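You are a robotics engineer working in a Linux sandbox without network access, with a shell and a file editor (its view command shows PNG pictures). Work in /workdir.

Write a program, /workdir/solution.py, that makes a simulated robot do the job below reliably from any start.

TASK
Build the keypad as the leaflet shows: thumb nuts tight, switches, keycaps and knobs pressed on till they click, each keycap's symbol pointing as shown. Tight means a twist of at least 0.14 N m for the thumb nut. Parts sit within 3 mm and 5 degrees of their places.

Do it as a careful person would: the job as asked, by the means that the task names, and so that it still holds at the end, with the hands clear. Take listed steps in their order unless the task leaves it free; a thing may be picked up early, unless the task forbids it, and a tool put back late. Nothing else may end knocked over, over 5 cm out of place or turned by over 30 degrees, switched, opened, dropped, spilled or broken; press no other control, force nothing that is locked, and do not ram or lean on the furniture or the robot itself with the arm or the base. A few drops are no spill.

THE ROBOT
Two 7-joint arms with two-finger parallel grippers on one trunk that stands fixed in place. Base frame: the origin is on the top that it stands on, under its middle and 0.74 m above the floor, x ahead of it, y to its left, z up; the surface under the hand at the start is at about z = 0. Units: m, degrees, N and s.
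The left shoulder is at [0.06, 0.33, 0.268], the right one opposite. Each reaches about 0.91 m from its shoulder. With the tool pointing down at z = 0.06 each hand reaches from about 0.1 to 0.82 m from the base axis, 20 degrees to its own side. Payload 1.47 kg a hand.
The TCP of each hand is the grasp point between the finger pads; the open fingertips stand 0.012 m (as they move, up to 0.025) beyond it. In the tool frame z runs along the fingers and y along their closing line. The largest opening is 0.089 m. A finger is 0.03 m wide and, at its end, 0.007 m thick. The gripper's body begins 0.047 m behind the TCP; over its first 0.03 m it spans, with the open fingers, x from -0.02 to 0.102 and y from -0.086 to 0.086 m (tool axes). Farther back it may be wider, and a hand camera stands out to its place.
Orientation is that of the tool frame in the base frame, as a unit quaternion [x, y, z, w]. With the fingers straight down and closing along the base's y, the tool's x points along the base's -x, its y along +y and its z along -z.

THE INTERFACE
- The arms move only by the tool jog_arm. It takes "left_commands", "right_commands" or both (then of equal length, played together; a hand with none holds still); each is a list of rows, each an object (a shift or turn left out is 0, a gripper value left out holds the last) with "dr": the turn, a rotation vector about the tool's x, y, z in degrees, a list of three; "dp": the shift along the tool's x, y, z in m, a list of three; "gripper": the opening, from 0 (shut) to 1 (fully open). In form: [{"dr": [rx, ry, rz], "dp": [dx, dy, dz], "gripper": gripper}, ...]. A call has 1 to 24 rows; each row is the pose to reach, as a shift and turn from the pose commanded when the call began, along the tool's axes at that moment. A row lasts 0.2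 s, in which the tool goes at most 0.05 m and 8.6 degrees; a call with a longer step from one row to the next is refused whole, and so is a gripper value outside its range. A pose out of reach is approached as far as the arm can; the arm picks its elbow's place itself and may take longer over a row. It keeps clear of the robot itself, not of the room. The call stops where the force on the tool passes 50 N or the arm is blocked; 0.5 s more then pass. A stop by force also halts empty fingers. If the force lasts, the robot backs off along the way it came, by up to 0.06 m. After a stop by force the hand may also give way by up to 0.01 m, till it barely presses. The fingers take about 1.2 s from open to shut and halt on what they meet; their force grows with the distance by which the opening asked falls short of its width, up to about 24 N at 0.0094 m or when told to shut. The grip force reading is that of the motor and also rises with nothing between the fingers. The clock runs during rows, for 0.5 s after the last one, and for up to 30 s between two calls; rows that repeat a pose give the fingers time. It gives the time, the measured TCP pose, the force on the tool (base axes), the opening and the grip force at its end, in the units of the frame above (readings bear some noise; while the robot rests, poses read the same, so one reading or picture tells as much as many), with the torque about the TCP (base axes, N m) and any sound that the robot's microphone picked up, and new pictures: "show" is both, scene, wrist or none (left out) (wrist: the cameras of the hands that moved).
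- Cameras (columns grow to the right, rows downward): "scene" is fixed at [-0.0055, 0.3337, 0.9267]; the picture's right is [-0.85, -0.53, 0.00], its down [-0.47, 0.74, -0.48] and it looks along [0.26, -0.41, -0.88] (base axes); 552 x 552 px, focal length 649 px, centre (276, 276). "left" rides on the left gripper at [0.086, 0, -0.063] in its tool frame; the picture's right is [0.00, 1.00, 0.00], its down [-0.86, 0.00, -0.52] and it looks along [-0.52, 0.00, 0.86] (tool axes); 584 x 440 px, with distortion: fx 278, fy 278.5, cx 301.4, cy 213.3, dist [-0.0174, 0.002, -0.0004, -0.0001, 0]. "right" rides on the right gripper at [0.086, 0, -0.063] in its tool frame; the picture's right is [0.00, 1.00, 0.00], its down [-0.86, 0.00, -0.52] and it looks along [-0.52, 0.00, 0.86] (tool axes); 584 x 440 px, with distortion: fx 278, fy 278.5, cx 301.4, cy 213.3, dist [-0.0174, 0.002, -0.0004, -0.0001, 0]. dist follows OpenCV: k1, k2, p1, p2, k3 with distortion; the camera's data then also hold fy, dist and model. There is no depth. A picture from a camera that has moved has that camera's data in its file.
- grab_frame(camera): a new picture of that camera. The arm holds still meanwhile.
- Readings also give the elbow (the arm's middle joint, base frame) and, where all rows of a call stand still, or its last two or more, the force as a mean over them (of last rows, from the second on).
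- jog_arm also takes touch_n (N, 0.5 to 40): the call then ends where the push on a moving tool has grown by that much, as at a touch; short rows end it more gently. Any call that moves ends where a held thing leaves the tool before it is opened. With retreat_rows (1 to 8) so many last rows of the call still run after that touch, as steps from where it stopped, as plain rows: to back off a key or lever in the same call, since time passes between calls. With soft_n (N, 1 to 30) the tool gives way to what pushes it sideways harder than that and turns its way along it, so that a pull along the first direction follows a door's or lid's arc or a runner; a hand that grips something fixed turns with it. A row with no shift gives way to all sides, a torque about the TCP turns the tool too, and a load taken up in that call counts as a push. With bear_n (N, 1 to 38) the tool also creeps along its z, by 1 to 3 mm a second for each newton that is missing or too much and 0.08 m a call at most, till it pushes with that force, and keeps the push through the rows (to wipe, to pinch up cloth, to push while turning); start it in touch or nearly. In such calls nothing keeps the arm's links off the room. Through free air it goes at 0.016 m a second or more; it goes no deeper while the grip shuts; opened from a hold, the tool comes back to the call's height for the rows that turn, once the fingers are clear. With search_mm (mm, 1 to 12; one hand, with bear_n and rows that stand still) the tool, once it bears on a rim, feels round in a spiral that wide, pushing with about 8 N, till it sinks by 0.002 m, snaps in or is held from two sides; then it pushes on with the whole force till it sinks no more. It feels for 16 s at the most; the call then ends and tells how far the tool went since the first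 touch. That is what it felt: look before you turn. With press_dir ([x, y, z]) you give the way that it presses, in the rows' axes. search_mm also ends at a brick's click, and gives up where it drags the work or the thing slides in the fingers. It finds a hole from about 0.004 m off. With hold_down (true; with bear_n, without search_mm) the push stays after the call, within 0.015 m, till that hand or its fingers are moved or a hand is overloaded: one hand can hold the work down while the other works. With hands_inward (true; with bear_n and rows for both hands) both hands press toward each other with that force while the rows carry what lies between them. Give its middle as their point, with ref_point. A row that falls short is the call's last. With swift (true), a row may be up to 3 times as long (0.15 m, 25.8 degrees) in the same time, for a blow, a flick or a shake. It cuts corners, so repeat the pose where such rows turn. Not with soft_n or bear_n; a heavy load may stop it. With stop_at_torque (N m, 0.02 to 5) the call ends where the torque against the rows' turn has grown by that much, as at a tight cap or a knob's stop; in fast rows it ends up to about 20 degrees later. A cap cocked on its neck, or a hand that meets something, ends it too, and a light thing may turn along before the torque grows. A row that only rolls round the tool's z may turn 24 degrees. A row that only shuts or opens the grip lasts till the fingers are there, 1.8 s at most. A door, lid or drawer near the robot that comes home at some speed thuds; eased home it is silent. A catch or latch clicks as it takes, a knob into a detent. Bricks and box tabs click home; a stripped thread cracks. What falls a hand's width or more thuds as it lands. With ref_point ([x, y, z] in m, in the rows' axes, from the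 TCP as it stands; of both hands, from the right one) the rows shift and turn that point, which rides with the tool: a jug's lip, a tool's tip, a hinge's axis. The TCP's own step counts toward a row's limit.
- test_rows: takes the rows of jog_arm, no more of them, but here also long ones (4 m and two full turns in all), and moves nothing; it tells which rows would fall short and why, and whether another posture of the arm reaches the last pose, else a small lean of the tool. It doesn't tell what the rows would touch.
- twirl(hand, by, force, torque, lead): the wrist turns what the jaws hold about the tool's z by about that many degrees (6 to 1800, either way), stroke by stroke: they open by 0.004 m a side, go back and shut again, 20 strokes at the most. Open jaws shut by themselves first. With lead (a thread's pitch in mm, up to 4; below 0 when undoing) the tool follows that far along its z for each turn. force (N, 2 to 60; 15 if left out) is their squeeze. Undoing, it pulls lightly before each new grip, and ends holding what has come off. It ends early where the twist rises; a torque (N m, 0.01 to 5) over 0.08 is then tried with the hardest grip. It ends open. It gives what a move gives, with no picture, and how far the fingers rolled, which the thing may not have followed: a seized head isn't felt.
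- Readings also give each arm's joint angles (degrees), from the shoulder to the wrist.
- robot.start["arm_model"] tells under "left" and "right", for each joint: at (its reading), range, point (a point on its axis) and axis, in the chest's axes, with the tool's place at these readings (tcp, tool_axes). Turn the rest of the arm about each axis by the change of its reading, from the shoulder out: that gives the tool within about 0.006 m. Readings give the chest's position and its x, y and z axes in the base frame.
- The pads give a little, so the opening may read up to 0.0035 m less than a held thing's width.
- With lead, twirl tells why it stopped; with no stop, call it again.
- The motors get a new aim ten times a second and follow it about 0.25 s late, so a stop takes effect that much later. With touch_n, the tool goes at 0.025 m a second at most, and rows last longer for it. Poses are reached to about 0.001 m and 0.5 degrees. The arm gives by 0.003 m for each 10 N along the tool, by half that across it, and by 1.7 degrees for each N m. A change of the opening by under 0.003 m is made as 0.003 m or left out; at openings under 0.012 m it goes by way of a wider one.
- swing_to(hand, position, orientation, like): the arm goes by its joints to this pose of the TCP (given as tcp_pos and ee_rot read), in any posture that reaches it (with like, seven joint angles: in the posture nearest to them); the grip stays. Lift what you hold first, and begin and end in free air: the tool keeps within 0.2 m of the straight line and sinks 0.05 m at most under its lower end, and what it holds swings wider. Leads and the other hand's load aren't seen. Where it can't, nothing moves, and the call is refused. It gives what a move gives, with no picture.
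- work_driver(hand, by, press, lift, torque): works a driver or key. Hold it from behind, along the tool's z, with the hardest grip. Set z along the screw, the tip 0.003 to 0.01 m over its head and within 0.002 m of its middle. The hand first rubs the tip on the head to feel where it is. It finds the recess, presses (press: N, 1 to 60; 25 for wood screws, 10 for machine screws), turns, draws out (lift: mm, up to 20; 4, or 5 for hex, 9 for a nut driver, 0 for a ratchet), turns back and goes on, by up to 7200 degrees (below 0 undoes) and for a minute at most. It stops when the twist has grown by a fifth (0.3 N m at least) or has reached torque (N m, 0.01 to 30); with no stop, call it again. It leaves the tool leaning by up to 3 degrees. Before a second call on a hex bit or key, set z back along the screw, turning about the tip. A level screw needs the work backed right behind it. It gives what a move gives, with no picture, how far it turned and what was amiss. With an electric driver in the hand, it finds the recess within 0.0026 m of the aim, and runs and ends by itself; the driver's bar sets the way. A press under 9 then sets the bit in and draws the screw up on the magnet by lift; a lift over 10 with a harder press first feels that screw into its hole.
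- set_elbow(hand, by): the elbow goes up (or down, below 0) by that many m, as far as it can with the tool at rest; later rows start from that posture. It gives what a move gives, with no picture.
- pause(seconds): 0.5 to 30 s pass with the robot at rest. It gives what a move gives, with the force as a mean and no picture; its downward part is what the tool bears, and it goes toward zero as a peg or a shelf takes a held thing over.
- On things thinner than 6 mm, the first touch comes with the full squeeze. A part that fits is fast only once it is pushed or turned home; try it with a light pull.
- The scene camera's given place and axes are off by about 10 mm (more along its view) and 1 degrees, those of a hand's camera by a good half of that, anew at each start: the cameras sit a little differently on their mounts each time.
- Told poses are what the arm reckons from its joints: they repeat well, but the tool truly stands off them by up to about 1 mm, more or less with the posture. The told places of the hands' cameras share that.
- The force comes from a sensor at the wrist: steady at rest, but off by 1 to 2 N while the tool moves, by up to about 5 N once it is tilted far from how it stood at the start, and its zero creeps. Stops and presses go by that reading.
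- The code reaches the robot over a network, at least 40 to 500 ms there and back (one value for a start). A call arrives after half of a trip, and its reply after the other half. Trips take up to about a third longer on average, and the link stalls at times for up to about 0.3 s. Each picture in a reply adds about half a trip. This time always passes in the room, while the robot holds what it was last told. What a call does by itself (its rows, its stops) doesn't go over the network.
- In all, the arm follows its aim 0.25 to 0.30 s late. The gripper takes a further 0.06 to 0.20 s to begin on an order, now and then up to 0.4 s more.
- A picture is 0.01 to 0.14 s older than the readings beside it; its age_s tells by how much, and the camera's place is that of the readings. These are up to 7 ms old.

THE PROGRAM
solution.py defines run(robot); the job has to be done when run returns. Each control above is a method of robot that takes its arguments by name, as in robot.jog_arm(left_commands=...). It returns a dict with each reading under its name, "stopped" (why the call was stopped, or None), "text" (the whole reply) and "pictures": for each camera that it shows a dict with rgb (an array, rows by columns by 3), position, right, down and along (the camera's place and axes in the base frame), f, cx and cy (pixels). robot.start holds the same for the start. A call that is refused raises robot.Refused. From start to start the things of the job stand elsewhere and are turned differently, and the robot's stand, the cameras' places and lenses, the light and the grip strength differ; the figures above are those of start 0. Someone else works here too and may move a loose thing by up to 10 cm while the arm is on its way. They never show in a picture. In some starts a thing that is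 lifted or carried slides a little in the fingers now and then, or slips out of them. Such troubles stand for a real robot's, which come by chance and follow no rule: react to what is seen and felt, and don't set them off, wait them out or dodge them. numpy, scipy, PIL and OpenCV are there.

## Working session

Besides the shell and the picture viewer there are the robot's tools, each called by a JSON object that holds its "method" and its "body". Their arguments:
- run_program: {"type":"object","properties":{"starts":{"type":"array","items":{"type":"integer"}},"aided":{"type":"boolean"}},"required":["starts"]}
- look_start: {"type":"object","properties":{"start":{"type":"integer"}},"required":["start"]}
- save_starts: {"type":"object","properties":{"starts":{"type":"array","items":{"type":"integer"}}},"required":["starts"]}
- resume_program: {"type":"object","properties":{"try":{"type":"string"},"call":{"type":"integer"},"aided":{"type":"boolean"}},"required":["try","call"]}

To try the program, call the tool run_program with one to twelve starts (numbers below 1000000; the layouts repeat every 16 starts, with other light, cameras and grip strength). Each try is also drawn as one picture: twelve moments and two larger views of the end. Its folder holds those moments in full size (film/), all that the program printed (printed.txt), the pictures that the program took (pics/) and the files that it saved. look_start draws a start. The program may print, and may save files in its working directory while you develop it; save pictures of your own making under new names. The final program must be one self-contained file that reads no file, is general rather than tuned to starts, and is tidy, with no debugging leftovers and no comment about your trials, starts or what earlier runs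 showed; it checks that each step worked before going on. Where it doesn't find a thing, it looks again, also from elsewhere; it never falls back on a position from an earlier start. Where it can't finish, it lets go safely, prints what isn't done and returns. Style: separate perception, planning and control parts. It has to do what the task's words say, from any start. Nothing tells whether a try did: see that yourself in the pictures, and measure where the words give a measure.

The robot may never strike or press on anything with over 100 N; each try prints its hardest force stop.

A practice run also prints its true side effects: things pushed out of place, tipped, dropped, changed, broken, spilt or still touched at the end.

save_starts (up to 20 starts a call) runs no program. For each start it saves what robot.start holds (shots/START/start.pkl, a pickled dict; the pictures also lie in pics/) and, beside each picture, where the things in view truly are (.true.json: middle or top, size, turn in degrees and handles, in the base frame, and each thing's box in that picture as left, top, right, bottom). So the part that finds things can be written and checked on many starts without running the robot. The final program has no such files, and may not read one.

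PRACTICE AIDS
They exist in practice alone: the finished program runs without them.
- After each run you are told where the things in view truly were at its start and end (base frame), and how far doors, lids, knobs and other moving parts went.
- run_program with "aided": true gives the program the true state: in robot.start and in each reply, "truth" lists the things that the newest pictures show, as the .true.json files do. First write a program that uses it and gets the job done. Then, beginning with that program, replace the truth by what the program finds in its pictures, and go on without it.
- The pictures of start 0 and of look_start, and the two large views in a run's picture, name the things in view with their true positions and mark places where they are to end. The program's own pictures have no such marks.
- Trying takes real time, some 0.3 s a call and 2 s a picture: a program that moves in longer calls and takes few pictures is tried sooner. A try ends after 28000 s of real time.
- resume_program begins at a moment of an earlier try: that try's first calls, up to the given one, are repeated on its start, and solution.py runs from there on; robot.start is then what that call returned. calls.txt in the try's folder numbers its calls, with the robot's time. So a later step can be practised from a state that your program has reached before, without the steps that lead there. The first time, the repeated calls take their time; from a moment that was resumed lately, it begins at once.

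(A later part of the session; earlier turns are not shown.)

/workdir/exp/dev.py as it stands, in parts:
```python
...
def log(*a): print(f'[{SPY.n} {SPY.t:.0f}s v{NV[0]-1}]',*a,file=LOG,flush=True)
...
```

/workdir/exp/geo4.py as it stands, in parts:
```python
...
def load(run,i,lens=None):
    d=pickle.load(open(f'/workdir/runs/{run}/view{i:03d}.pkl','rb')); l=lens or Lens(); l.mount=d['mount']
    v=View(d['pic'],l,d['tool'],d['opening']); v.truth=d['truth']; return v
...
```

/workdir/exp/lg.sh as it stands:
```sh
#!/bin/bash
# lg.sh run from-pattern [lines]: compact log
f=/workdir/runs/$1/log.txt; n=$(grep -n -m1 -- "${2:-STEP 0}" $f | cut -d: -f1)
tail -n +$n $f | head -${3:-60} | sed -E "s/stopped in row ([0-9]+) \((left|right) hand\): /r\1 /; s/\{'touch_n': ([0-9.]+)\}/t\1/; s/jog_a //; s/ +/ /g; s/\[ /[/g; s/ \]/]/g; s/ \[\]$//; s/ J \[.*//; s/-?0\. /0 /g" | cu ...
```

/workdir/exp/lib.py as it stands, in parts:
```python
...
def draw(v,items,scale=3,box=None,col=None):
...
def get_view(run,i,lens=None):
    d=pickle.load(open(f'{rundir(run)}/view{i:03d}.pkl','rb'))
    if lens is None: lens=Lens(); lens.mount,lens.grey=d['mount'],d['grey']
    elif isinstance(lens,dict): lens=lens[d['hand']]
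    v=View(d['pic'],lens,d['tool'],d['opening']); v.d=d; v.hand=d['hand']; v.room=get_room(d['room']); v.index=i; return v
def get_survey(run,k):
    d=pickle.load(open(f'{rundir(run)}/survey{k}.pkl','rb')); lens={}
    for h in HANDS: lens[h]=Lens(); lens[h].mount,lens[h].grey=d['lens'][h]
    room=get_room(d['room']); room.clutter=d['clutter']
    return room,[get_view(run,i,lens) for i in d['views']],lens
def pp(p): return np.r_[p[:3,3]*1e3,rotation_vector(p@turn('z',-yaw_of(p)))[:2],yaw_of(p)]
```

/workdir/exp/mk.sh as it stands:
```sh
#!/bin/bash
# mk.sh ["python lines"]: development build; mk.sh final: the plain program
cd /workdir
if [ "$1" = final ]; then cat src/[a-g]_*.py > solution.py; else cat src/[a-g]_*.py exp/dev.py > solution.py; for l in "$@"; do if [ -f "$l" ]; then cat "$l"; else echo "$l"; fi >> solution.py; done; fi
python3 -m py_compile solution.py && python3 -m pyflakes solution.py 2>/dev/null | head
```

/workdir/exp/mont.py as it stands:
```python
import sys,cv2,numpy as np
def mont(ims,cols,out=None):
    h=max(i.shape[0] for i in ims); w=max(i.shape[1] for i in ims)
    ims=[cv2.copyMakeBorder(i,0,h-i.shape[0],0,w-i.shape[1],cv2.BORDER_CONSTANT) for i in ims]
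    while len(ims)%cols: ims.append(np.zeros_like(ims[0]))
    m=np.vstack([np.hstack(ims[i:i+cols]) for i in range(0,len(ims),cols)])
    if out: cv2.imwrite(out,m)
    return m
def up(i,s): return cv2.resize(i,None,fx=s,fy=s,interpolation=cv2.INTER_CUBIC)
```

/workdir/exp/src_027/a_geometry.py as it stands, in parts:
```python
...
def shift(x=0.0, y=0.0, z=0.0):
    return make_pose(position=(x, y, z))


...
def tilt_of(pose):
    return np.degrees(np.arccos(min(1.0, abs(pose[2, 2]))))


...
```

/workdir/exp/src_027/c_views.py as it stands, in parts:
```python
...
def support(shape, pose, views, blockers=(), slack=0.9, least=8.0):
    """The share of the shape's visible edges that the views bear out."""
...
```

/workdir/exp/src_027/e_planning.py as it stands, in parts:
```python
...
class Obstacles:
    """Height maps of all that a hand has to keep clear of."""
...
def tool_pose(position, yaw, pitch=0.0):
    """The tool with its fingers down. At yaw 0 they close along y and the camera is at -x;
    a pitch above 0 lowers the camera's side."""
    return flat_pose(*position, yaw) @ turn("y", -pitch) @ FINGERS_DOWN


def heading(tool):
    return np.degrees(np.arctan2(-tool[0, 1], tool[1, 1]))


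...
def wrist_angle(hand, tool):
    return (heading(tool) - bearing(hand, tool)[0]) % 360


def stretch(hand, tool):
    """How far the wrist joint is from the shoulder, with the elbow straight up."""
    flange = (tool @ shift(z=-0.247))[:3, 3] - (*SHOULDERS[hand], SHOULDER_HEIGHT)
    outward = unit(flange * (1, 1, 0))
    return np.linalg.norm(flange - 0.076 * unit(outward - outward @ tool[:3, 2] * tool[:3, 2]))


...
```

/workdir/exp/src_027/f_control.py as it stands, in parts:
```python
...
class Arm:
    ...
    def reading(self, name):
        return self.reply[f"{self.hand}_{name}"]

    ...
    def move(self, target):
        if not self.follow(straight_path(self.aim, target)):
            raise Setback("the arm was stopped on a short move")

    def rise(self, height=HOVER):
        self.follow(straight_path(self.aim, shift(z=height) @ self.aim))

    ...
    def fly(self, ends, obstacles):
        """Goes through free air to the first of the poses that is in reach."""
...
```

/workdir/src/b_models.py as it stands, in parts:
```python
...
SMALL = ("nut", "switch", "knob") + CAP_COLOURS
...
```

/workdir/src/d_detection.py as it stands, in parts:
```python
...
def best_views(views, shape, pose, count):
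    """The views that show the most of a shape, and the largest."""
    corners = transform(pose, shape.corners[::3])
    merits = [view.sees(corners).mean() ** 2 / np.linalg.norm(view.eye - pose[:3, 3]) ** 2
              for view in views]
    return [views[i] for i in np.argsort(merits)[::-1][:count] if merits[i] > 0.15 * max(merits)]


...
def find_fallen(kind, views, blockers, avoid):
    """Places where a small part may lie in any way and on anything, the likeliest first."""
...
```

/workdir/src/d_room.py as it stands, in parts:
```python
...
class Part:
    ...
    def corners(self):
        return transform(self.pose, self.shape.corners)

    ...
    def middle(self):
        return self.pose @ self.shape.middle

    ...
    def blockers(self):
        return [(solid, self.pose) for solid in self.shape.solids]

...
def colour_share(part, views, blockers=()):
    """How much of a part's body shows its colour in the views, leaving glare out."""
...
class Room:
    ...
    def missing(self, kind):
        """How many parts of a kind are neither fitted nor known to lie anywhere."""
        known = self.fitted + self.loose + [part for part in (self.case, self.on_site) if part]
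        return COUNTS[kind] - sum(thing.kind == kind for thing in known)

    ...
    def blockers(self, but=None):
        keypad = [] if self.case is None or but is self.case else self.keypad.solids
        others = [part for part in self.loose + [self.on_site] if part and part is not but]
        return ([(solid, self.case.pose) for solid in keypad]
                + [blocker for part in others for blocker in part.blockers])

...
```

```bash
cd /workdir && exp/lg.sh 028_start4 "DROPPED switch" 9 | cut -c1-230; echo; exp/lg.sh 028_start7 "DROPPED nut" 12 | cut -c1-230; echo; exp/lg.sh 028_start8 "DROPPED nut pitch 41" 16 | cut -c1-230; cd exp; python3 - <<'E'
from lib import *
for run in ('028_start7','028_start8','028_start4','027_start2'):
  for i in range(16,80):
    try: d=pickle.load(open(f'/workdir/runs/{run}/view{i:03d}.pkl','rb'))
    except: continue
    J=d['joints']
    if abs(J[2])>45 or abs(J[4])>45: print(run,i,d['hand'],(d['tool'][:3,3]*1e3).round(),'head %.0f tilt %.0f wrist %.0f span %.3f'%(heading(d['tool']),tilt_of(d['tool']),wrist_angle(d['hand'],d['tool']),stretch(d['hand'],d['tool'])),J)
E
```

```text
[111 168s v24] DROPPED switch pitch 54 [348. 26. 52.5]
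[114 172s v24] CHOOSE red [229.64 -58.94 0.03 44.16] right move cost 4.5 head 134 wrist 76 tilt 0 open 32 spin 0 span 0.244
[118 176s v25] closer red True sup 0.69 d [0.23 0.15 -0.03 0 0 -0.76] z -0.0 col 0.79 true d[-0.71 -0.33 0.8] yaw 44.0 tilt 0 sym [0.97 0.78]
[121 179s v26] closer red True sup 0.64 d [-0.24 0.21 -0.01 0 0 0.31] z -0.0 col 0.74 true d[-0.39 -0.31 0.81] yaw 44.0 tilt 0 sym [0.88 0.72]
[122 181s v26] r t4 z 39.9 F [-0.1, 0.2, 0.7] w 31.6 ['r6 touch']
[122 181s v26] SETBACK something is in the way of the fingers at the red
[124 182s v26] CHOOSE white [178.47 -214.36 0.04 -69.1] right move cost 5.5 head -159 wrist 157 tilt 24 open 32 spin 0 span 0.194
[128 187s v27] closer white True sup 0.70 d [-0.18 -0.38 -0.04 0 0 1.46] z -0.0 col 0.89 true d[0.95 0.33 0.81] yaw -68.0 tilt 0 sym [0.96 0.77]
[131 190s v28] closer white True sup 0.60 d [0.09 -0.66 0.03 0 0 0.23] z 0.0 col 0.90 true d[1.52 0.66 0.78] yaw -68.0 tilt 0 sym [0.95 0.8]

[71 117s v18] DROPPED nut pitch 56 [180 -82. 51.5]
[74 121s v18] CHOOSE knob [179.72 88.87 0 0.] right move cost 4.5 head 0 wrist 286 tilt 0 open 34 spin 0 span 0.360
[79 131s v19] closer knob True sup 0.78 d [-0.31 -0.09 0 0 0 -0.] z 0.0 col 1.00 
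[82 134s v20] closer knob True sup 0.63 d [0.93 0.72 0.02 0 0 -0.] z 0.0 col 1.00 
[83 136s v20] r t4 z 46.0 F [0.1, -0.1, 0.2] w 34.1 ['right hand out of reach, approached as far as the arm can: row 3 (row 3: joint 1 at its end (1 is at the shoulder); short by 0.003 m and 0.0 degre
[83 136s v20] NOT ARRIVED right [-1.66 -0.8 -16.79 -0.46 0 0.46]
[83 136s v20] SETBACK something is in the way of the fingers at the knob
[87 143s v20] swing r {} z 219.6 F [-0.1, 0.0, 0.0] w 34.1
[88 143s v20] CHOOSE switch [320.71 51.14 0 76.18] right move cost 4.5 head 166 wrist 111 tilt 0 open 30 spin 0 span 0.386
[92 150s v21] closer switch True sup 0.54 d [-1.14 0.95 0 0 0 0.33] z -0.0 col 0.88 true d[0.48 0.74 0.5] yaw 167.0 tilt 0
[95 153s v22] closer switch True sup 0.62 d [0.66 0.19 0 0 0 0.33] z 0.0 col 0.88 true d[0.51 0.06 0.5] yaw 167.0 tilt 0
[96 156s v22] r t4 z 27.4 F [0.1, -0.7, -0.1] w 29.3

[178 307s v33] DROPPED nut pitch 41 [504. -298. 51.5]
[181 310s v33] CHOOSE knob [357.15 108.89 0.03 -0.] right move cost 4.9 head -0 wrist 304 tilt 0 open 34 spin 0 span 0.454
[186 325s v34] closer knob True sup 0.64 d [0.03 0.59 -0.03 0 0 -0.] z 0.0 col 1.00 
[189 328s v35] closer knob True sup 0.71 d [-0.18 -0.1 -0.02 0 0 -0.] z -0.0 col 0.88 
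[190 330s v35] r t4 z 44.0 F [0.3, -0.1, 0.1] w 34.0 ['r3 touch']
[190 330s v35] SETBACK something is in the way of the fingers at the knob
[192 332s v35] CHOOSE switch [144.72 -70.05 0.02 79.13] right move cost 4.5 head 169 wrist 97 tilt 0 open 28 spin 0 span 0.198
[197 342s v36] closer switch True sup 0.70 d [0.19 0.23 -0.01 0 0 0.15] z 0.0 col 0.85 true d[0.47 -0.18 0.5] yaw 79.0 tilt 0
[200 346s v37] closer switch False sup 0.36 d [0 0 0 0 0 -0.] z 0.0 col 0.42 true d[-44.53 44.82 0.5] yaw 83.0 tilt 0
[200 346s v37] SETBACK the switch isn't where it was
[202 348s v37] CHOOSE blue [319.2 -27.13 0.04 -103.78] right move cost 4.5 head -104 wrist 207 tilt 0 open 32 spin 0 span 0.323
[206 354s v38] closer blue True sup 0.63 d [0.1 -0.17 -0.04 0 0 1.04] z -0.0 col 0.78 sym [0.98 0.75]
[209 359s v39] closer blue True sup 0.55 d [0.3 -0.13 -0.01 0 0 -0.18] z -0.0 col 0.78 sym [0.99 0.78]
[210 362s v39] r t4 z 27.3 F [0.2, 0.2, -0.1] w 31.3
[212 364s v40] inhand blue rest sup 0.65 d(tool) [-0.19 -0.31 0.] [0 0 0.46] 
[218 374s v40] DROPPED blue pitch 56 [360 -46. 50.]
028_start7 16 right [122. -45.  84.] head 120 tilt 0 wrist 42 span 0.225 [11.9, -49.6, 71.3, 158.7, 57.1, 59.1, 95.5]
028_start7 17 right [ 157. -106.   49.] head 120 tilt 0 wrist 54 span 0.171 [30.3, -28.7, 47.2, 171.7, 37.9, 35.0, 101.0]
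028_start7 18 right [ 157. -106.   29.] head 120 tilt 0 wrist 53 span 0.169 [30.9, -20.5, 46.7, 172.5, 35.0, 26.3, 103.4]
028_start7 19 right [250.  89.  84.] head 0 tilt 0 wrist 294 span 0.390 [170.2, -64.0, -91.7, 123.7, -68.5, 74.6, -69.4]
028_start7 20 right [181.  89.  50.] head -0 tilt 0 wrist 286 span 0.360 [175.2, -73.8, -91.6, 129.4, -78.4, 78.2, -56.3]
028_start7 24 right [172.   3.  82.] head 32 tilt 0 wrist 320 span 0.283 [147.6, -29.8, -78.8, 149.3, -43.0, 46.0, -108.2]
028_start7 25 right [112. -34.  48.] head 30 tilt 0 wrist 310 span 0.227 [145.9, -26.1, -74.2, 160.1, -45.5, 36.7, -97.8]
028_start7 26 right [112. -33.  28.] head 31 tilt 0 wrist 311 span 0.225 [154.2, -21.3, -83.8, 160.3, -46.1, 30.1, -98.1]
028_start7 27 right [118.  -6.  85.] head -129 tilt 0 wrist 151 span 0.259 [32.4, -17.9, 50.2, 155.9, 23.0, 37.6, 11.6]
028_start7 28 right [162.  47.  48.] head -130 tilt 0 wrist 155 span 0.317 [21.2, 8.7, 52.1, 144.9, -13.5, 30.6, 34.5]
028_start7 29 right [161.  47.  28.] head -129 tilt 0 wrist 156 span 0.313 [24.5, 13.1, 47.6, 145.3, -21.1, 27.2, 39.7]
028_start7 30 right [ 125. -120.   86.] head 30 tilt 24 wrist 317 span 0.240 [112.1, -29.0, -54.2, 160.3, -11.0, 58.7, -136.9]
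028_start7 31 right [  63. -156.   51.] head 30 tilt 24 wrist 301 span 0.173 [110.2, -32.5, -48.7, 173.2, -11.1, 49.5, -130.9]
028_start7 32 right [  63. -156.   30.] head 30 tilt 24 wrist 301 span 0.170 [114.3, -26.3, -52.6, 173.9, -8.9, 42.7, -134.2]
028_start7 39 right [65. 53. 82.] head -91 tilt 0 wrist 180 span 0.312 [38.4, -2.5, 51.1, 146.2, 3.1, 35.1, -1.8]
028_start7 40 right [65. 74. 48.] head -92 tilt 0 wrist 179 span 0.329 [40.3, 11.1, 47.5, 142.2, -15.8, 31.3, 12.8]
028_start7 52 left [329.  80. 219.] head -83 tilt 0 wrist 320 span 0.353 [-10.1, -28.9, 47.1, 136.6, 22.8, 65.9, 120.5]
028_start7 59 right [330. -60. 220.] head 148 tilt 0 wrist 103 span 0.366 [-28.4, -39.6, 61.7, 132.5, 36.1, 72.9, 46.5]
028_start7 60 right [330. -80. 220.] head 83 tilt 0 wrist 40 span 0.352 [-37.5, -54.5, 62.4, 133.8, 46.7, 82.5, 99.9]
028_start8 24 right [183. -96.  32.] head 25 tilt 0 wrist 323 span 0.189 [24.5, -16.6, 45.9, 169.2, 28.7, 25.2, -162.3]
028_start8 26 right [ 323. -183.   48.] head -104 tilt 0 wrist 227 span 0.228 [-23.6, -16.4, 58.8, 161.6, 28.7, 30.4, -67.2]
028_start8 27 right [ 323. -183.   28.] head -104 tilt 0 wrist 227 span 0.225 [-29.1, -9.7, 63.6, 162.6, 22.3, 23.4, -62.9]
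028_start8 43 right [ 360. -250.  220.] head -42 tilt 0 wrist 303 span 0.309 [92.3, -68.2, -54.9, 142.0, -49.4, 92.5, -76.1]
028_start8 44 right [360. -29. 220.] head -12 tilt 0 wrist 303 span 0.402 [137.3, -51.3, -72.1, 122.9, -48.7, 82.3, -84.2]
028_start8 55 left [130. 110. 240.] head -158 tilt 0 wrist 275 span 0.269 [-9.8, -89.6, 42.7, 148.7, 46.8, 112.1, 34.6]
028_start8 56 left [330.  60. 220.] head -148 tilt 0 wrist 257 span 0.366 [-44.6, -63.9, 64.7, 129.7, 54.3, 91.1, 31.4]
028_start8 57 left [330.  80. 221.] head -83 tilt 0 wrist 320 span 0.352 [-48.6, -72.5, 61.7, 131.9, 58.3, 97.9, 90.1]
028_start4 30 right [148. -92.  84.] head 30 tilt 12 wrist 320 span 0.231 [123.1, -39.9, -64.2, 160.4, -34.1, 55.8, -118.1]
028_start4 31 right [  86. -128.   50.] head 30 tilt 12 wrist 307 span 0.168 [120.5, -40.4, -60.3, 172.5, -36.8, 47.6, -110.4]
028_start4 32 right [  86. -127.   29.] head 30 tilt 12 wrist 307 span 0.165 [124.2, -33.3, -64.9, 173.1, -37.9, 39.7, -110.7]
028_start4 51 left [330.  60. 220.] head -148 tilt 0 wrist 257 span 0.366 [-21.2, -32.8, 57.6, 133.3, 29.4, 68.8, 52.2]
028_start4 52 left [330.  80. 220.] head -83 tilt 0 wrist 320 span 0.352 [-31.9, -47.0, 60.8, 134.7, 40.9, 76.8, 105.0]
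028_start4 60 right [330. -80. 220.] head 83 tilt 0 wrist 40 span 0.352 [-12.2, -30.3, 48.6, 136.7, 24.4, 66.2, 119.0]
027_start2 26 left [330.  59. 220.] head -148 tilt 0 wrist 257 span 0.366 [-22.6, -33.7, 58.7, 133.1, 30.4, 69.4, 51.3]
027_start2 27 left [330.  81. 220.] head -83 tilt 0 wrist 320 span 0.354 [-32.8, -47.8, 61.1, 134.3, 41.4, 77.7, 104.2]
027_start2 34 right [329. -60. 220.] head 148 tilt 0 wrist 103 span 0.366 [-27.5, -39.0, 61.4, 132.7, 35.5, 72.5, 46.9]
027_start2 35 right [329. -79. 220.] head 83 tilt 0 wrist 40 span 0.353 [-36.8, -53.5, 62.4, 133.8, 46.0, 81.8, 100.4]
027_start2 43 right [330. -73.  83.] head -87 tilt 0 wrist 229 span 0.303 [-52.5, 31.7, 94.7, 144.9, -45.4, 47.9, -15.6]
027_start2 44 right [240. -77.  83.] head -87 tilt 0 wrist 218 span 0.243 [-61.9, 35.0, 111.7, 156.8, -46.3, 48.1, -3.8]
027_start2 45 right [286. -74. 109.] head -87 tilt 0 wrist 224 span 0.278 [-62.3, 36.2, 110.2, 150.0, -44.1, 53.3, -10.6]
027_start2 66 left [330.  60. 221.] head -172 tilt 0 wrist 233 span 0.364 [-36.1, -50.7, 64.2, 131.7, 45.1, 80.0, 15.1]
027_start2 67 left [330.  81. 220.] head -107 tilt 0 wrist 296 span 0.353 [-43.8, -64.2, 62.7, 132.6, 53.2, 90.5, 70.1]
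```

```bash
cd /workdir/exp && python3 - <<'E'
from lib import *
ims=[]
for run,i in (('028_start4',25),('028_start4',26),('028_start8',34),('028_start8',35)):
    v=get_view(run,i); ims.append(draw(v,[],1)); print(v.d['joints'])
mont(ims,2,'/workdir/v/a.png')
E
cat > x_elbow.py <<'E'
def elbow(job):
    def step(_):
        a=job.arms['right']
        def show(s): log(s,a.reading('joint angles'),a.reading('elbow'),pp(a.pose),'twisted',a.twisted)
        show('before')
        for by in (0.3,0.3):
            try: a.reply=a.robot.set_elbow(hand='right',by=by)
            except Exception as e: log(e)
            show('after'); log(a.reply['text'][-400:])
        a.move(a.aim); show('still')
        a.move(shift(x=-0.07)@a.aim); show('moved')
        a.move(shift(z=-0.03)@a.aim); show('moved')
        a.reply=a.robot.set_elbow(hand='right',by=0.3); show('after')
        a.rise(0.05)
        for yaw,xy in ((30,(0.33,-0.05)),(120,(0.157,-0.106)),(-100,(0.33,-0.2)),(100,(0.33,-0.08)),(-20,(0.36,-0.03)),(-140,(0.2,-0.2))):
            t=tool_pose((*xy,0.1),yaw); a.fly([t],Obstacles(job.room)); show('flown w%.0f'%wrist_angle('right',t))
            a.reply=a.robot.set_elbow(hand='right',by=0.3); show('after')
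            a.move(shift(z=-0.02)@a.aim); show('down')
    job.steps=lambda:[('drop',step,None)]; job.stale=False
EXPERIMENT=elbow
E
cd .. && exp/mk.sh exp/x_elbow.py
```

```text
[64.6, -8.7, 4.9, 153.9, 1.2, 34.6, 114.3]
[63.5, -6.2, -5.8, 159.3, -1.5, 27.0, 105.7]
[56.3, 29.5, -7.0, 102.3, 4.4, 48.5, -132.8]
[62.5, 26.3, -6.8, 114.3, 4.5, 39.8, -127.1]
```

View /workdir/v/a.png

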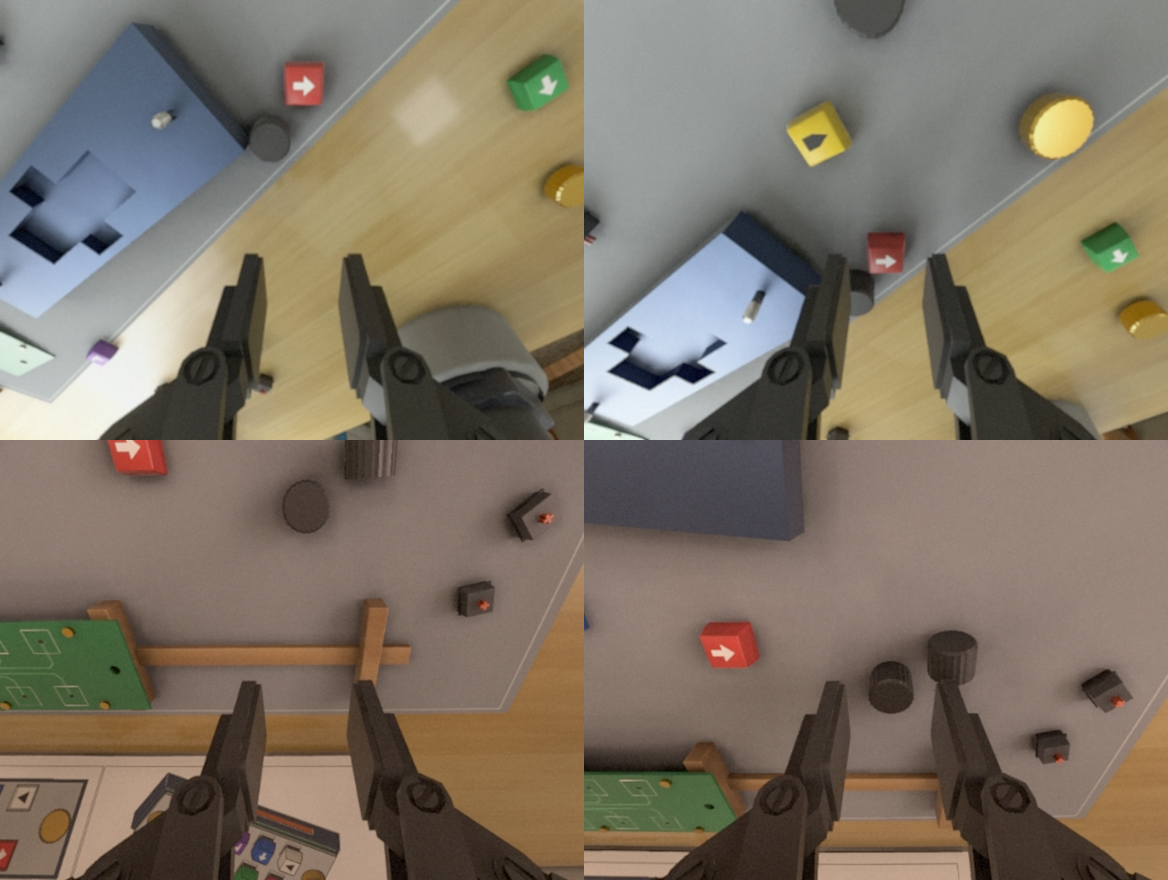

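{"method": "resume_program", "body": {"try": "028_start7", "call": 79, "aided": true}}

```text
start 7: the program ran to its end; ended at 196 s after 37 calls; force stops 0; side effects: none; picture: runs/029_start7/film.png
truly, at the start (base frame, m): keypad case middle [0.259, 0.045, 0.017], turned -87.0 degrees; brass weight middle [0.156, 0.214, 0.005], turned 172.0 degrees; circuit board middle [0.374, 0.331, 0.01], turned 13.0 degrees; switch plate middle [0.385, -0.055, 0.016], turned -90.0 degrees; thumb nut middle [0.062, -0.157, 0.007], turned 24.0 degrees; thumb nut middle [0.157, -0.106, 0.007], turned -128.0 degrees; key switch middle [0.321, 0.095, 0.008], turned -62.0 degrees; key switch middle [0.32, 0.051, 0.008], turned 167.0 degrees; key switch middle [0.262, 0.197, 0.008], turned 126.0 degrees; key switch middle [0.263, 0.249, 0.008], turned -48.0 degrees; key switch middle [0.299, 0.354, 0.008], turned -76.0 degrees; key switch middle [0.078, 0.163, 0.008], turned -166.0 degrees; red keycap middle [0.112, -0.033, 0.006], turned 31.0 degrees; green keycap middle [0.376, -0.25, 0.006], turned -161.0 degrees; yellow keycap middle [0.095, -0.102, 0.006], turned 101.0 degrees; white keycap middle [0.162, 0.046, 0.006], turned -130.0 degrees
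truly, at the end (base frame, m): keypad case middle [0.259, 0.045, 0.017], turned -87.0 degrees; brass weight middle [0.156, 0.214, 0.005], turned 172.0 degrees; circuit board middle [0.374, 0.331, 0.01], turned 13.0 degrees; switch plate middle [0.385, -0.055, 0.016], turned -90.0 degrees; thumb nut middle [0.062, -0.157, 0.007], turned 24.0 degrees; thumb nut middle [0.186, -0.094, 0.007], turned -6.0 degrees; key switch middle [0.321, 0.095, 0.008], turned -62.0 degrees; key switch middle [0.32, 0.051, 0.008], turned 167.0 degrees; key switch middle [0.262, 0.197, 0.008], turned 126.0 degrees; key switch middle [0.263, 0.249, 0.008], turned -48.0 degrees; key switch middle [0.299, 0.354, 0.008], turned -76.0 degrees; key switch middle [0.078, 0.163, 0.008], turned -166.0 degrees; red keycap middle [0.112, -0.033, 0.006], turned 31.0 degrees; green keycap middle [0.376, -0.25, 0.006], turned -161.0 degrees; yellow keycap middle [0.095, -0.102, 0.006], turned 101.0 degrees; white keycap middle [0.162, 0.046, 0.006], turned -130.0 degrees
The keypad is built.
```

```bash
cd /workdir && sed -E 's/ +/ /g' runs/029_start7/log.txt | grep -v "^right_\|^left_\|^chest\|set_e" | cut -c1-190
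```

```text
[0 0s v-1] STEP 0 step None call 0
[0 0s v-1] before [170.2, -64.0, -91.7, 123.7, -68.5, 74.6, -69.4] [0.329, -0.323, 0.395] [250. 88.9 84.2 179.89 -0. 180. ] twisted True
[1 133s v-1] after [175.3, -35.0, -106.2, 126.9, -44.5, 51.6, -82.8] [0.2431, -0.2938, 0.5] [ 249.7 88.9 84. -179.89 0. 180. ] twisted True
[1 133s v-1] .001, 0.0]
right hand out of reach, approached as far as the arm can: row 1
[2 134s v-1] after [175.1, -35.0, -106.0, 126.9, -44.5, 51.7, -82.9] [0.244, -0.2951, 0.4998] [ 250. 88.9 84.7 -179.77 -0. -180. ] twisted True
[2 134s v-1] , -0.001]
right hand out of reach, approached as far as the arm can: row 1
[3 135s v-1] still [175.1, -35.0, -106.0, 126.9, -44.5, 51.7, -82.9] [0.244, -0.2951, 0.4998] [ 250. 88.9 84.7 -179.77 0. 180. ] twisted True
[4 136s v-1] moved [175.1, -42.4, -97.1, 131.1, -53.2, 56.6, -68.1] [0.2662, -0.2948, 0.4799] [ 180.1 88.6 84.2 -179.89 0.36 179.89] twisted True
[5 138s v-1] moved [175.3, -74.7, -90.5, 129.1, -78.2, 79.8, -56.7] [0.3459, -0.3011, 0.3452] [ 179.7 89.1 54.4 -179.89 -0. -180. ] twisted True
[6 139s v-1] after [175.5, -74.5, -90.6, 129.1, -78.2, 79.9, -56.5] [0.346, -0.3, 0.346] [180.1 88.5 54.2 179.89 -0.36 179.89] twisted True
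[9 142s v-1] flown w344 [139.9, -81.1, -79.1, 137.1, -76.0, 90.6, -112.2] [0.313, -0.4761, 0.3229] [ 330.2 -50.7 100.4 -155.49 -90.24 -149.87] twisted True
[10 144s v-1] after [118.5, -10.5, -73.0, 143.6, -15.5, 40.5, -152.2] [0.1219, -0.3389, 0.5591] [ 330.1 -50.5 100.6 156.03 89.75 -150.09] twisted True
[11 145s v-1] down [128.1, -1.7, -82.3, 144.8, -3.0, 35.5, -161.6] [0.1019, -0.299, 0.5609] [ 330.1 -50.4 80.3 156.03 89.75 -150.09] twisted True
[14 154s v-1] flown w53 [66.5, -35.3, 0.1, 171.0, -0.1, 44.2, 127.0] [0.01, -0.4459, 0.5369] [ 157.4 -105.7 99.7 -89.27 156.24 -60.26] twisted False
[15 156s v-1] after [66.6, -35.2, 0.0, 171.0, -0.1, 44.2, 126.8] [0.0101, -0.4461, 0.5379] [ 157.4 -105.6 99.7 -89.7 155.99 -60.1 ] twisted False
[16 157s v-1] down [66.4, -30.9, 0.4, 172.5, 0.2, 38.5, 126.8] [0.0179, -0.4261, 0.546] [ 156.5 -106.3 79.1 89.23 -156.16 -60.26] twisted False
[18 161s v-1] flown w234 [74.5, -31.9, -52.8, 159.3, -34.9, 46.8, -28.3] [0.066, -0.464, 0.5343] [ 330.5 -199.8 100.1 -31.18 -177.25 80.02] twisted False
[19 163s v-1] after [39.6, -21.5, -15.2, 161.0, -8.4, 39.9, -48.0] [0.022, -0.379, 0.5589] [ 330.2 -199.8 99.8 -31.96 -177.13 79.77] twisted False
[20 164s v-1] down [40.0, -17.7, -15.9, 162.2, -8.1, 35.0, -48.4] [0.038, -0.368, 0.562] [ 330.1 -200.4 80. -31.96 -177.13 79.77] twisted False
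[22 170s v-1] flown w57 [27.0, -7.1, 16.1, 147.9, 3.1, 39.0, 120.6] [0.066, -0.3108, 0.565] [ 330. -79.1 100.3 30.96 -177.32 -80.1 ] twisted False
[23 171s v-1] after [27.0, -7.1, 16.1, 148.0, 3.2, 38.9, 120.4] [0.066, -0.3108, 0.565] [ 329.9 -79.3 100.2 31.69 -177.19 -79.86] twisted False
[24 172s v-1] down [26.7, -3.9, 16.4, 148.9, 2.0, 35.0, 121.3] [0.08, -0.3031, 0.564] [ 329.6 -79.7 80. 31.66 -177.03 -79.86] twisted False
[27 180s v-1] flown w295 [27.7, 2.9, 17.4, 136.8, -1.3, 40.2, -114.1] [0.1098, -0.2859, 0.5579] [ 359.5 -29.4 100.7 -169.12 60.92 160.19] twisted False
[28 181s v-1] after [27.7, 2.9, 17.3, 136.9, -1.3, 40.2, -113.9] [0.1098, -0.2859, 0.5579] [ 359.6 -29.7 100.7 -168.88 61.59 159.96] twisted False
[29 182s v-1] down [27.7, 5.8, 17.2, 137.7, -2.8, 36.7, -112.8] [0.1231, -0.279, 0.555] [ 359.5 -29.9 80.1 -169. 61.63 159.96] twisted False
[31 187s v-1] flown w177 [28.1, -57.0, 21.1, 179.3, 21.0, 57.6, -11.4] [-0.1419, -0.417, 0.4691] [ 199.9 -199.9 99.4 138.35 115.15 39.77] twisted False
[32 188s v-1] after [34.2, -55.8, 12.5, 179.7, 12.6, 56.1, -5.6] [-0.1232, -0.441, 0.4748] [ 199.9 -199.9 99.8 138.35 115.15 39.77] twisted False
[33 190s v-1] down [86.0, -74.1, -59.7, 177.1, -58.9, 75.6, 43.5] [0.0861, -0.607, 0.3739] [ 199.6 -199.8 80.3 -138.05 -115.34 39.88] twisted True
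[37 196s v-1] END real 32 cpu 1
```

```bash
cd /workdir/exp && cat > t67.py <<'E'
from lib import *
ims=[]
for run in ('028_start4','028_start7','028_start8'):
    room,V,lens=get_survey(run,2); T={}
    for v in V:
        for t in v.d['truth']: T[tuple(t['centre'])]=t
    def tr(p):
        t=min(T.values(),key=lambda t:np.linalg.norm(t['centre']-p.middle[:3,3])); d=(t['centre']-p.middle[:3,3])*1e3
        return '%s %s tilt %s'%(t['name'],d.round(),t['tilt']) if np.linalg.norm(d)<15 else '?'
    print(run)
    for p in room.loose:
        if p.kind in SMALL and ('tilt 0' not in tr(p) or not tr(p).split()[0] in (p.kind,'thumb','key','dial')):
            near=best_views(V,p.shape,p.pose,4); print('  upright',p.kind,pp(p.pose)[:3],'%.2f'%support(p.shape,p.pose,near),tr(p))
            if p.kind=='knob': ims+= [draw(v,[(p.shape,p.pose)],4,(200,200)) for v in near[:2]]
    for kind in SMALL:
        if room.missing(kind):
            t=time.time(); taken=[p.middle[:3,3] for p in room.loose if p.kind in SMALL]
            F=find_fallen(kind,V,room.blockers(),taken); print(' ',kind,room.missing(kind),'%.0fs'%(time.time()-t))
            for j,(q,pose) in enumerate(F[:room.missing(kind)+2]):
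                p=Part(kind,pose); print('     %.2f'%q,(p.middle[:3,3]*1e3).round(),'tilt %.0f'%np.degrees(np.arccos(pose[2,2])),'low %.1f'%(p.corners[:,2].min()*1e3),'col %.2f'%colour_share(p,best_views(V,p.shape,pose,3)),tr(p))
                if j<room.missing(kind): ims+=[draw(v,[(p.shape,pose)],4,(200,200)) for v in best_views(V,p.shape,pose,2)]
mont(ims,8,'/workdir/v/a.png')
E
python3 t67.py
```

```text
028_start4
  upright purple [207.12 209.65   0.  ] 0.70 ?
  upright knob [224.18 -30.09   0.01] 0.50 ?
  upright switch [407.42 178.77   0.01] 0.43 key switch [-2.  1.  1.] tilt 56
  switch 2 38s
     0.58 [209.  62.   7.] tilt 102 low -0.4 col 0.93 key switch [-1.  0. -0.] tilt 102
     0.57 [459. -46.  16.] tilt 4 low 8.4 col 0.75 ?
     0.49 [461. -18.  16.] tilt 3 low 8.5 col 0.82 ?
     0.48 [347.  28.   2.] tilt 77 low -6.7 col 0.96 key switch [-6.  1.  5.] tilt 102
  knob 1 23s
     0.69 [459. -18.  12.] tilt 100 low 0.8 col 0.53 ?
     0.56 [457. -47.  13.] tilt 101 low 2.4 col 0.51 ?
     0.50 [403. -51.  11.] tilt 95 low 1.1 col 1.00 ?
  white 1 27s
     0.69 [ 267. -231.    9.] tilt 174 low 2.6 col 0.96 white keycap [-1. -0. -3.] tilt 180
     0.65 [ 267. -232.    8.] tilt 176 low 2.3 col 0.98 white keycap [-1.  1. -2.] tilt 180
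     0.56 [ 267. -231.   19.] tilt 8 low 12.0 col 0.95 white keycap [ -1.  -0. -13.] tilt 180
  blue 1 26s
     0.65 [541. -59.  32.] tilt 22 low 23.4 col 0.56 ?
     0.61 [547. -61.  27.] tilt 97 low 17.4 col 0.51 ?
     0.53 [ 368. -156.   10.] tilt 85 low 0.1 col 0.98 ?
028_start7
  upright knob [186.06 342.17   0.02] 0.77 ?
  upright purple [ 291.77 -136.48   -0.01] 0.75 ?
  upright blue [321.04 -83.24  -0.01] 0.66 ?
  switch 3 40s
     0.61 [313. 213.   7.] tilt 145 low -0.3 col 0.80 key switch [ 1. -1.  0.] tilt 144
     0.60 [323. 171.   7.] tilt 105 low -0.6 col 1.00 key switch [-2. -3.  1.] tilt 74
     0.57 [ 250. -158.    8.] tilt 102 low 0.3 col 0.96 key switch [-1.  0. -1.] tilt 102
     0.37 [ 458. -115.   32.] tilt 139 low 23.8 col 0.84 ?
     0.36 [ 460. -115.   29.] tilt 148 low 21.7 col 0.88 ?
  knob 1 25s
     0.77 [187. 341.  10.] tilt 2 low 2.6 col 0.96 ?
     0.77 [188. 341.  11.] tilt 2 low 3.3 col 0.96 ?
     0.60 [187.  45.  10.] tilt 5 low 1.5 col 1.00 ?
  red 1 28s
     0.73 [ 287. -162.    9.] tilt 102 low 0.6 col 1.00 red keycap [-0. -0. -0.] tilt 101
     0.72 [ 287. -162.   10.] tilt 101 low 1.1 col 1.00 red keycap [-0. -0. -1.] tilt 101
     0.56 [517. -30.  16.] tilt 96 low 7.0 col 0.45 ?
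  white 1 26s
     0.60 [ 517. -531.   46.] tilt 7 low 39.9 col 1.00 ?
     0.55 [186.  23.  18.] tilt 86 low 7.3 col 0.92 white keycap [-1. -1. -9.] tilt 101
     0.54 [184.  23.   9.] tilt 102 low -1.2 col 0.95 white keycap [ 1. -1.  0.] tilt 101
028_start8
  upright knob [356.78 108.97  -0.  ] 0.63 ?
  upright purple [166.86   8.12   0.01] 0.65 ?
  upright blue [350.87 -42.     0.02] 0.64 ?
  nut 2 24s
     0.61 [545. -60.  45.] tilt 44 low 34.7 col 0.71 ?
     0.61 [550. -63.  42.] tilt 51 low 31.3 col 0.67 ?
     0.61 [ 546. -219.   46.] tilt 74 low 34.9 col 0.71 ?
     0.43 [545.   7.  49.] tilt 91 low 38.0 col 0.34 ?
  switch 1 37s
     0.54 [ 284. -118.    8.] tilt 103 low 0.4 col 1.00 key switch [-1.  0. -1.] tilt 102
     0.52 [341. 133.  11.] tilt 155 low 3.6 col 1.00 ?
     0.51 [339. 136.  16.] tilt 138 low 9.0 col 1.00 ?
  knob 1 23s
     0.69 [339. 135.  11.] tilt 90 low 0.6 col 1.00 ?
     0.49 [ 540. -181.   27.] tilt 32 low 15.9 col 0.81 ?
     0.47 [ 539. -180.   27.] tilt 29 low 16.1 col 0.79 ?
  white 1 27s
     0.57 [204.  56.   9.] tilt 94 low -0.0 col 0.85 white keycap [ 1.  0. -0.] tilt 101
     0.51 [114. 319.   7.] tilt 23 low -2.2 col 0.94 ?
     0.45 [113. 342.   6.] tilt 19 low -1.9 col 0.97 ?
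```

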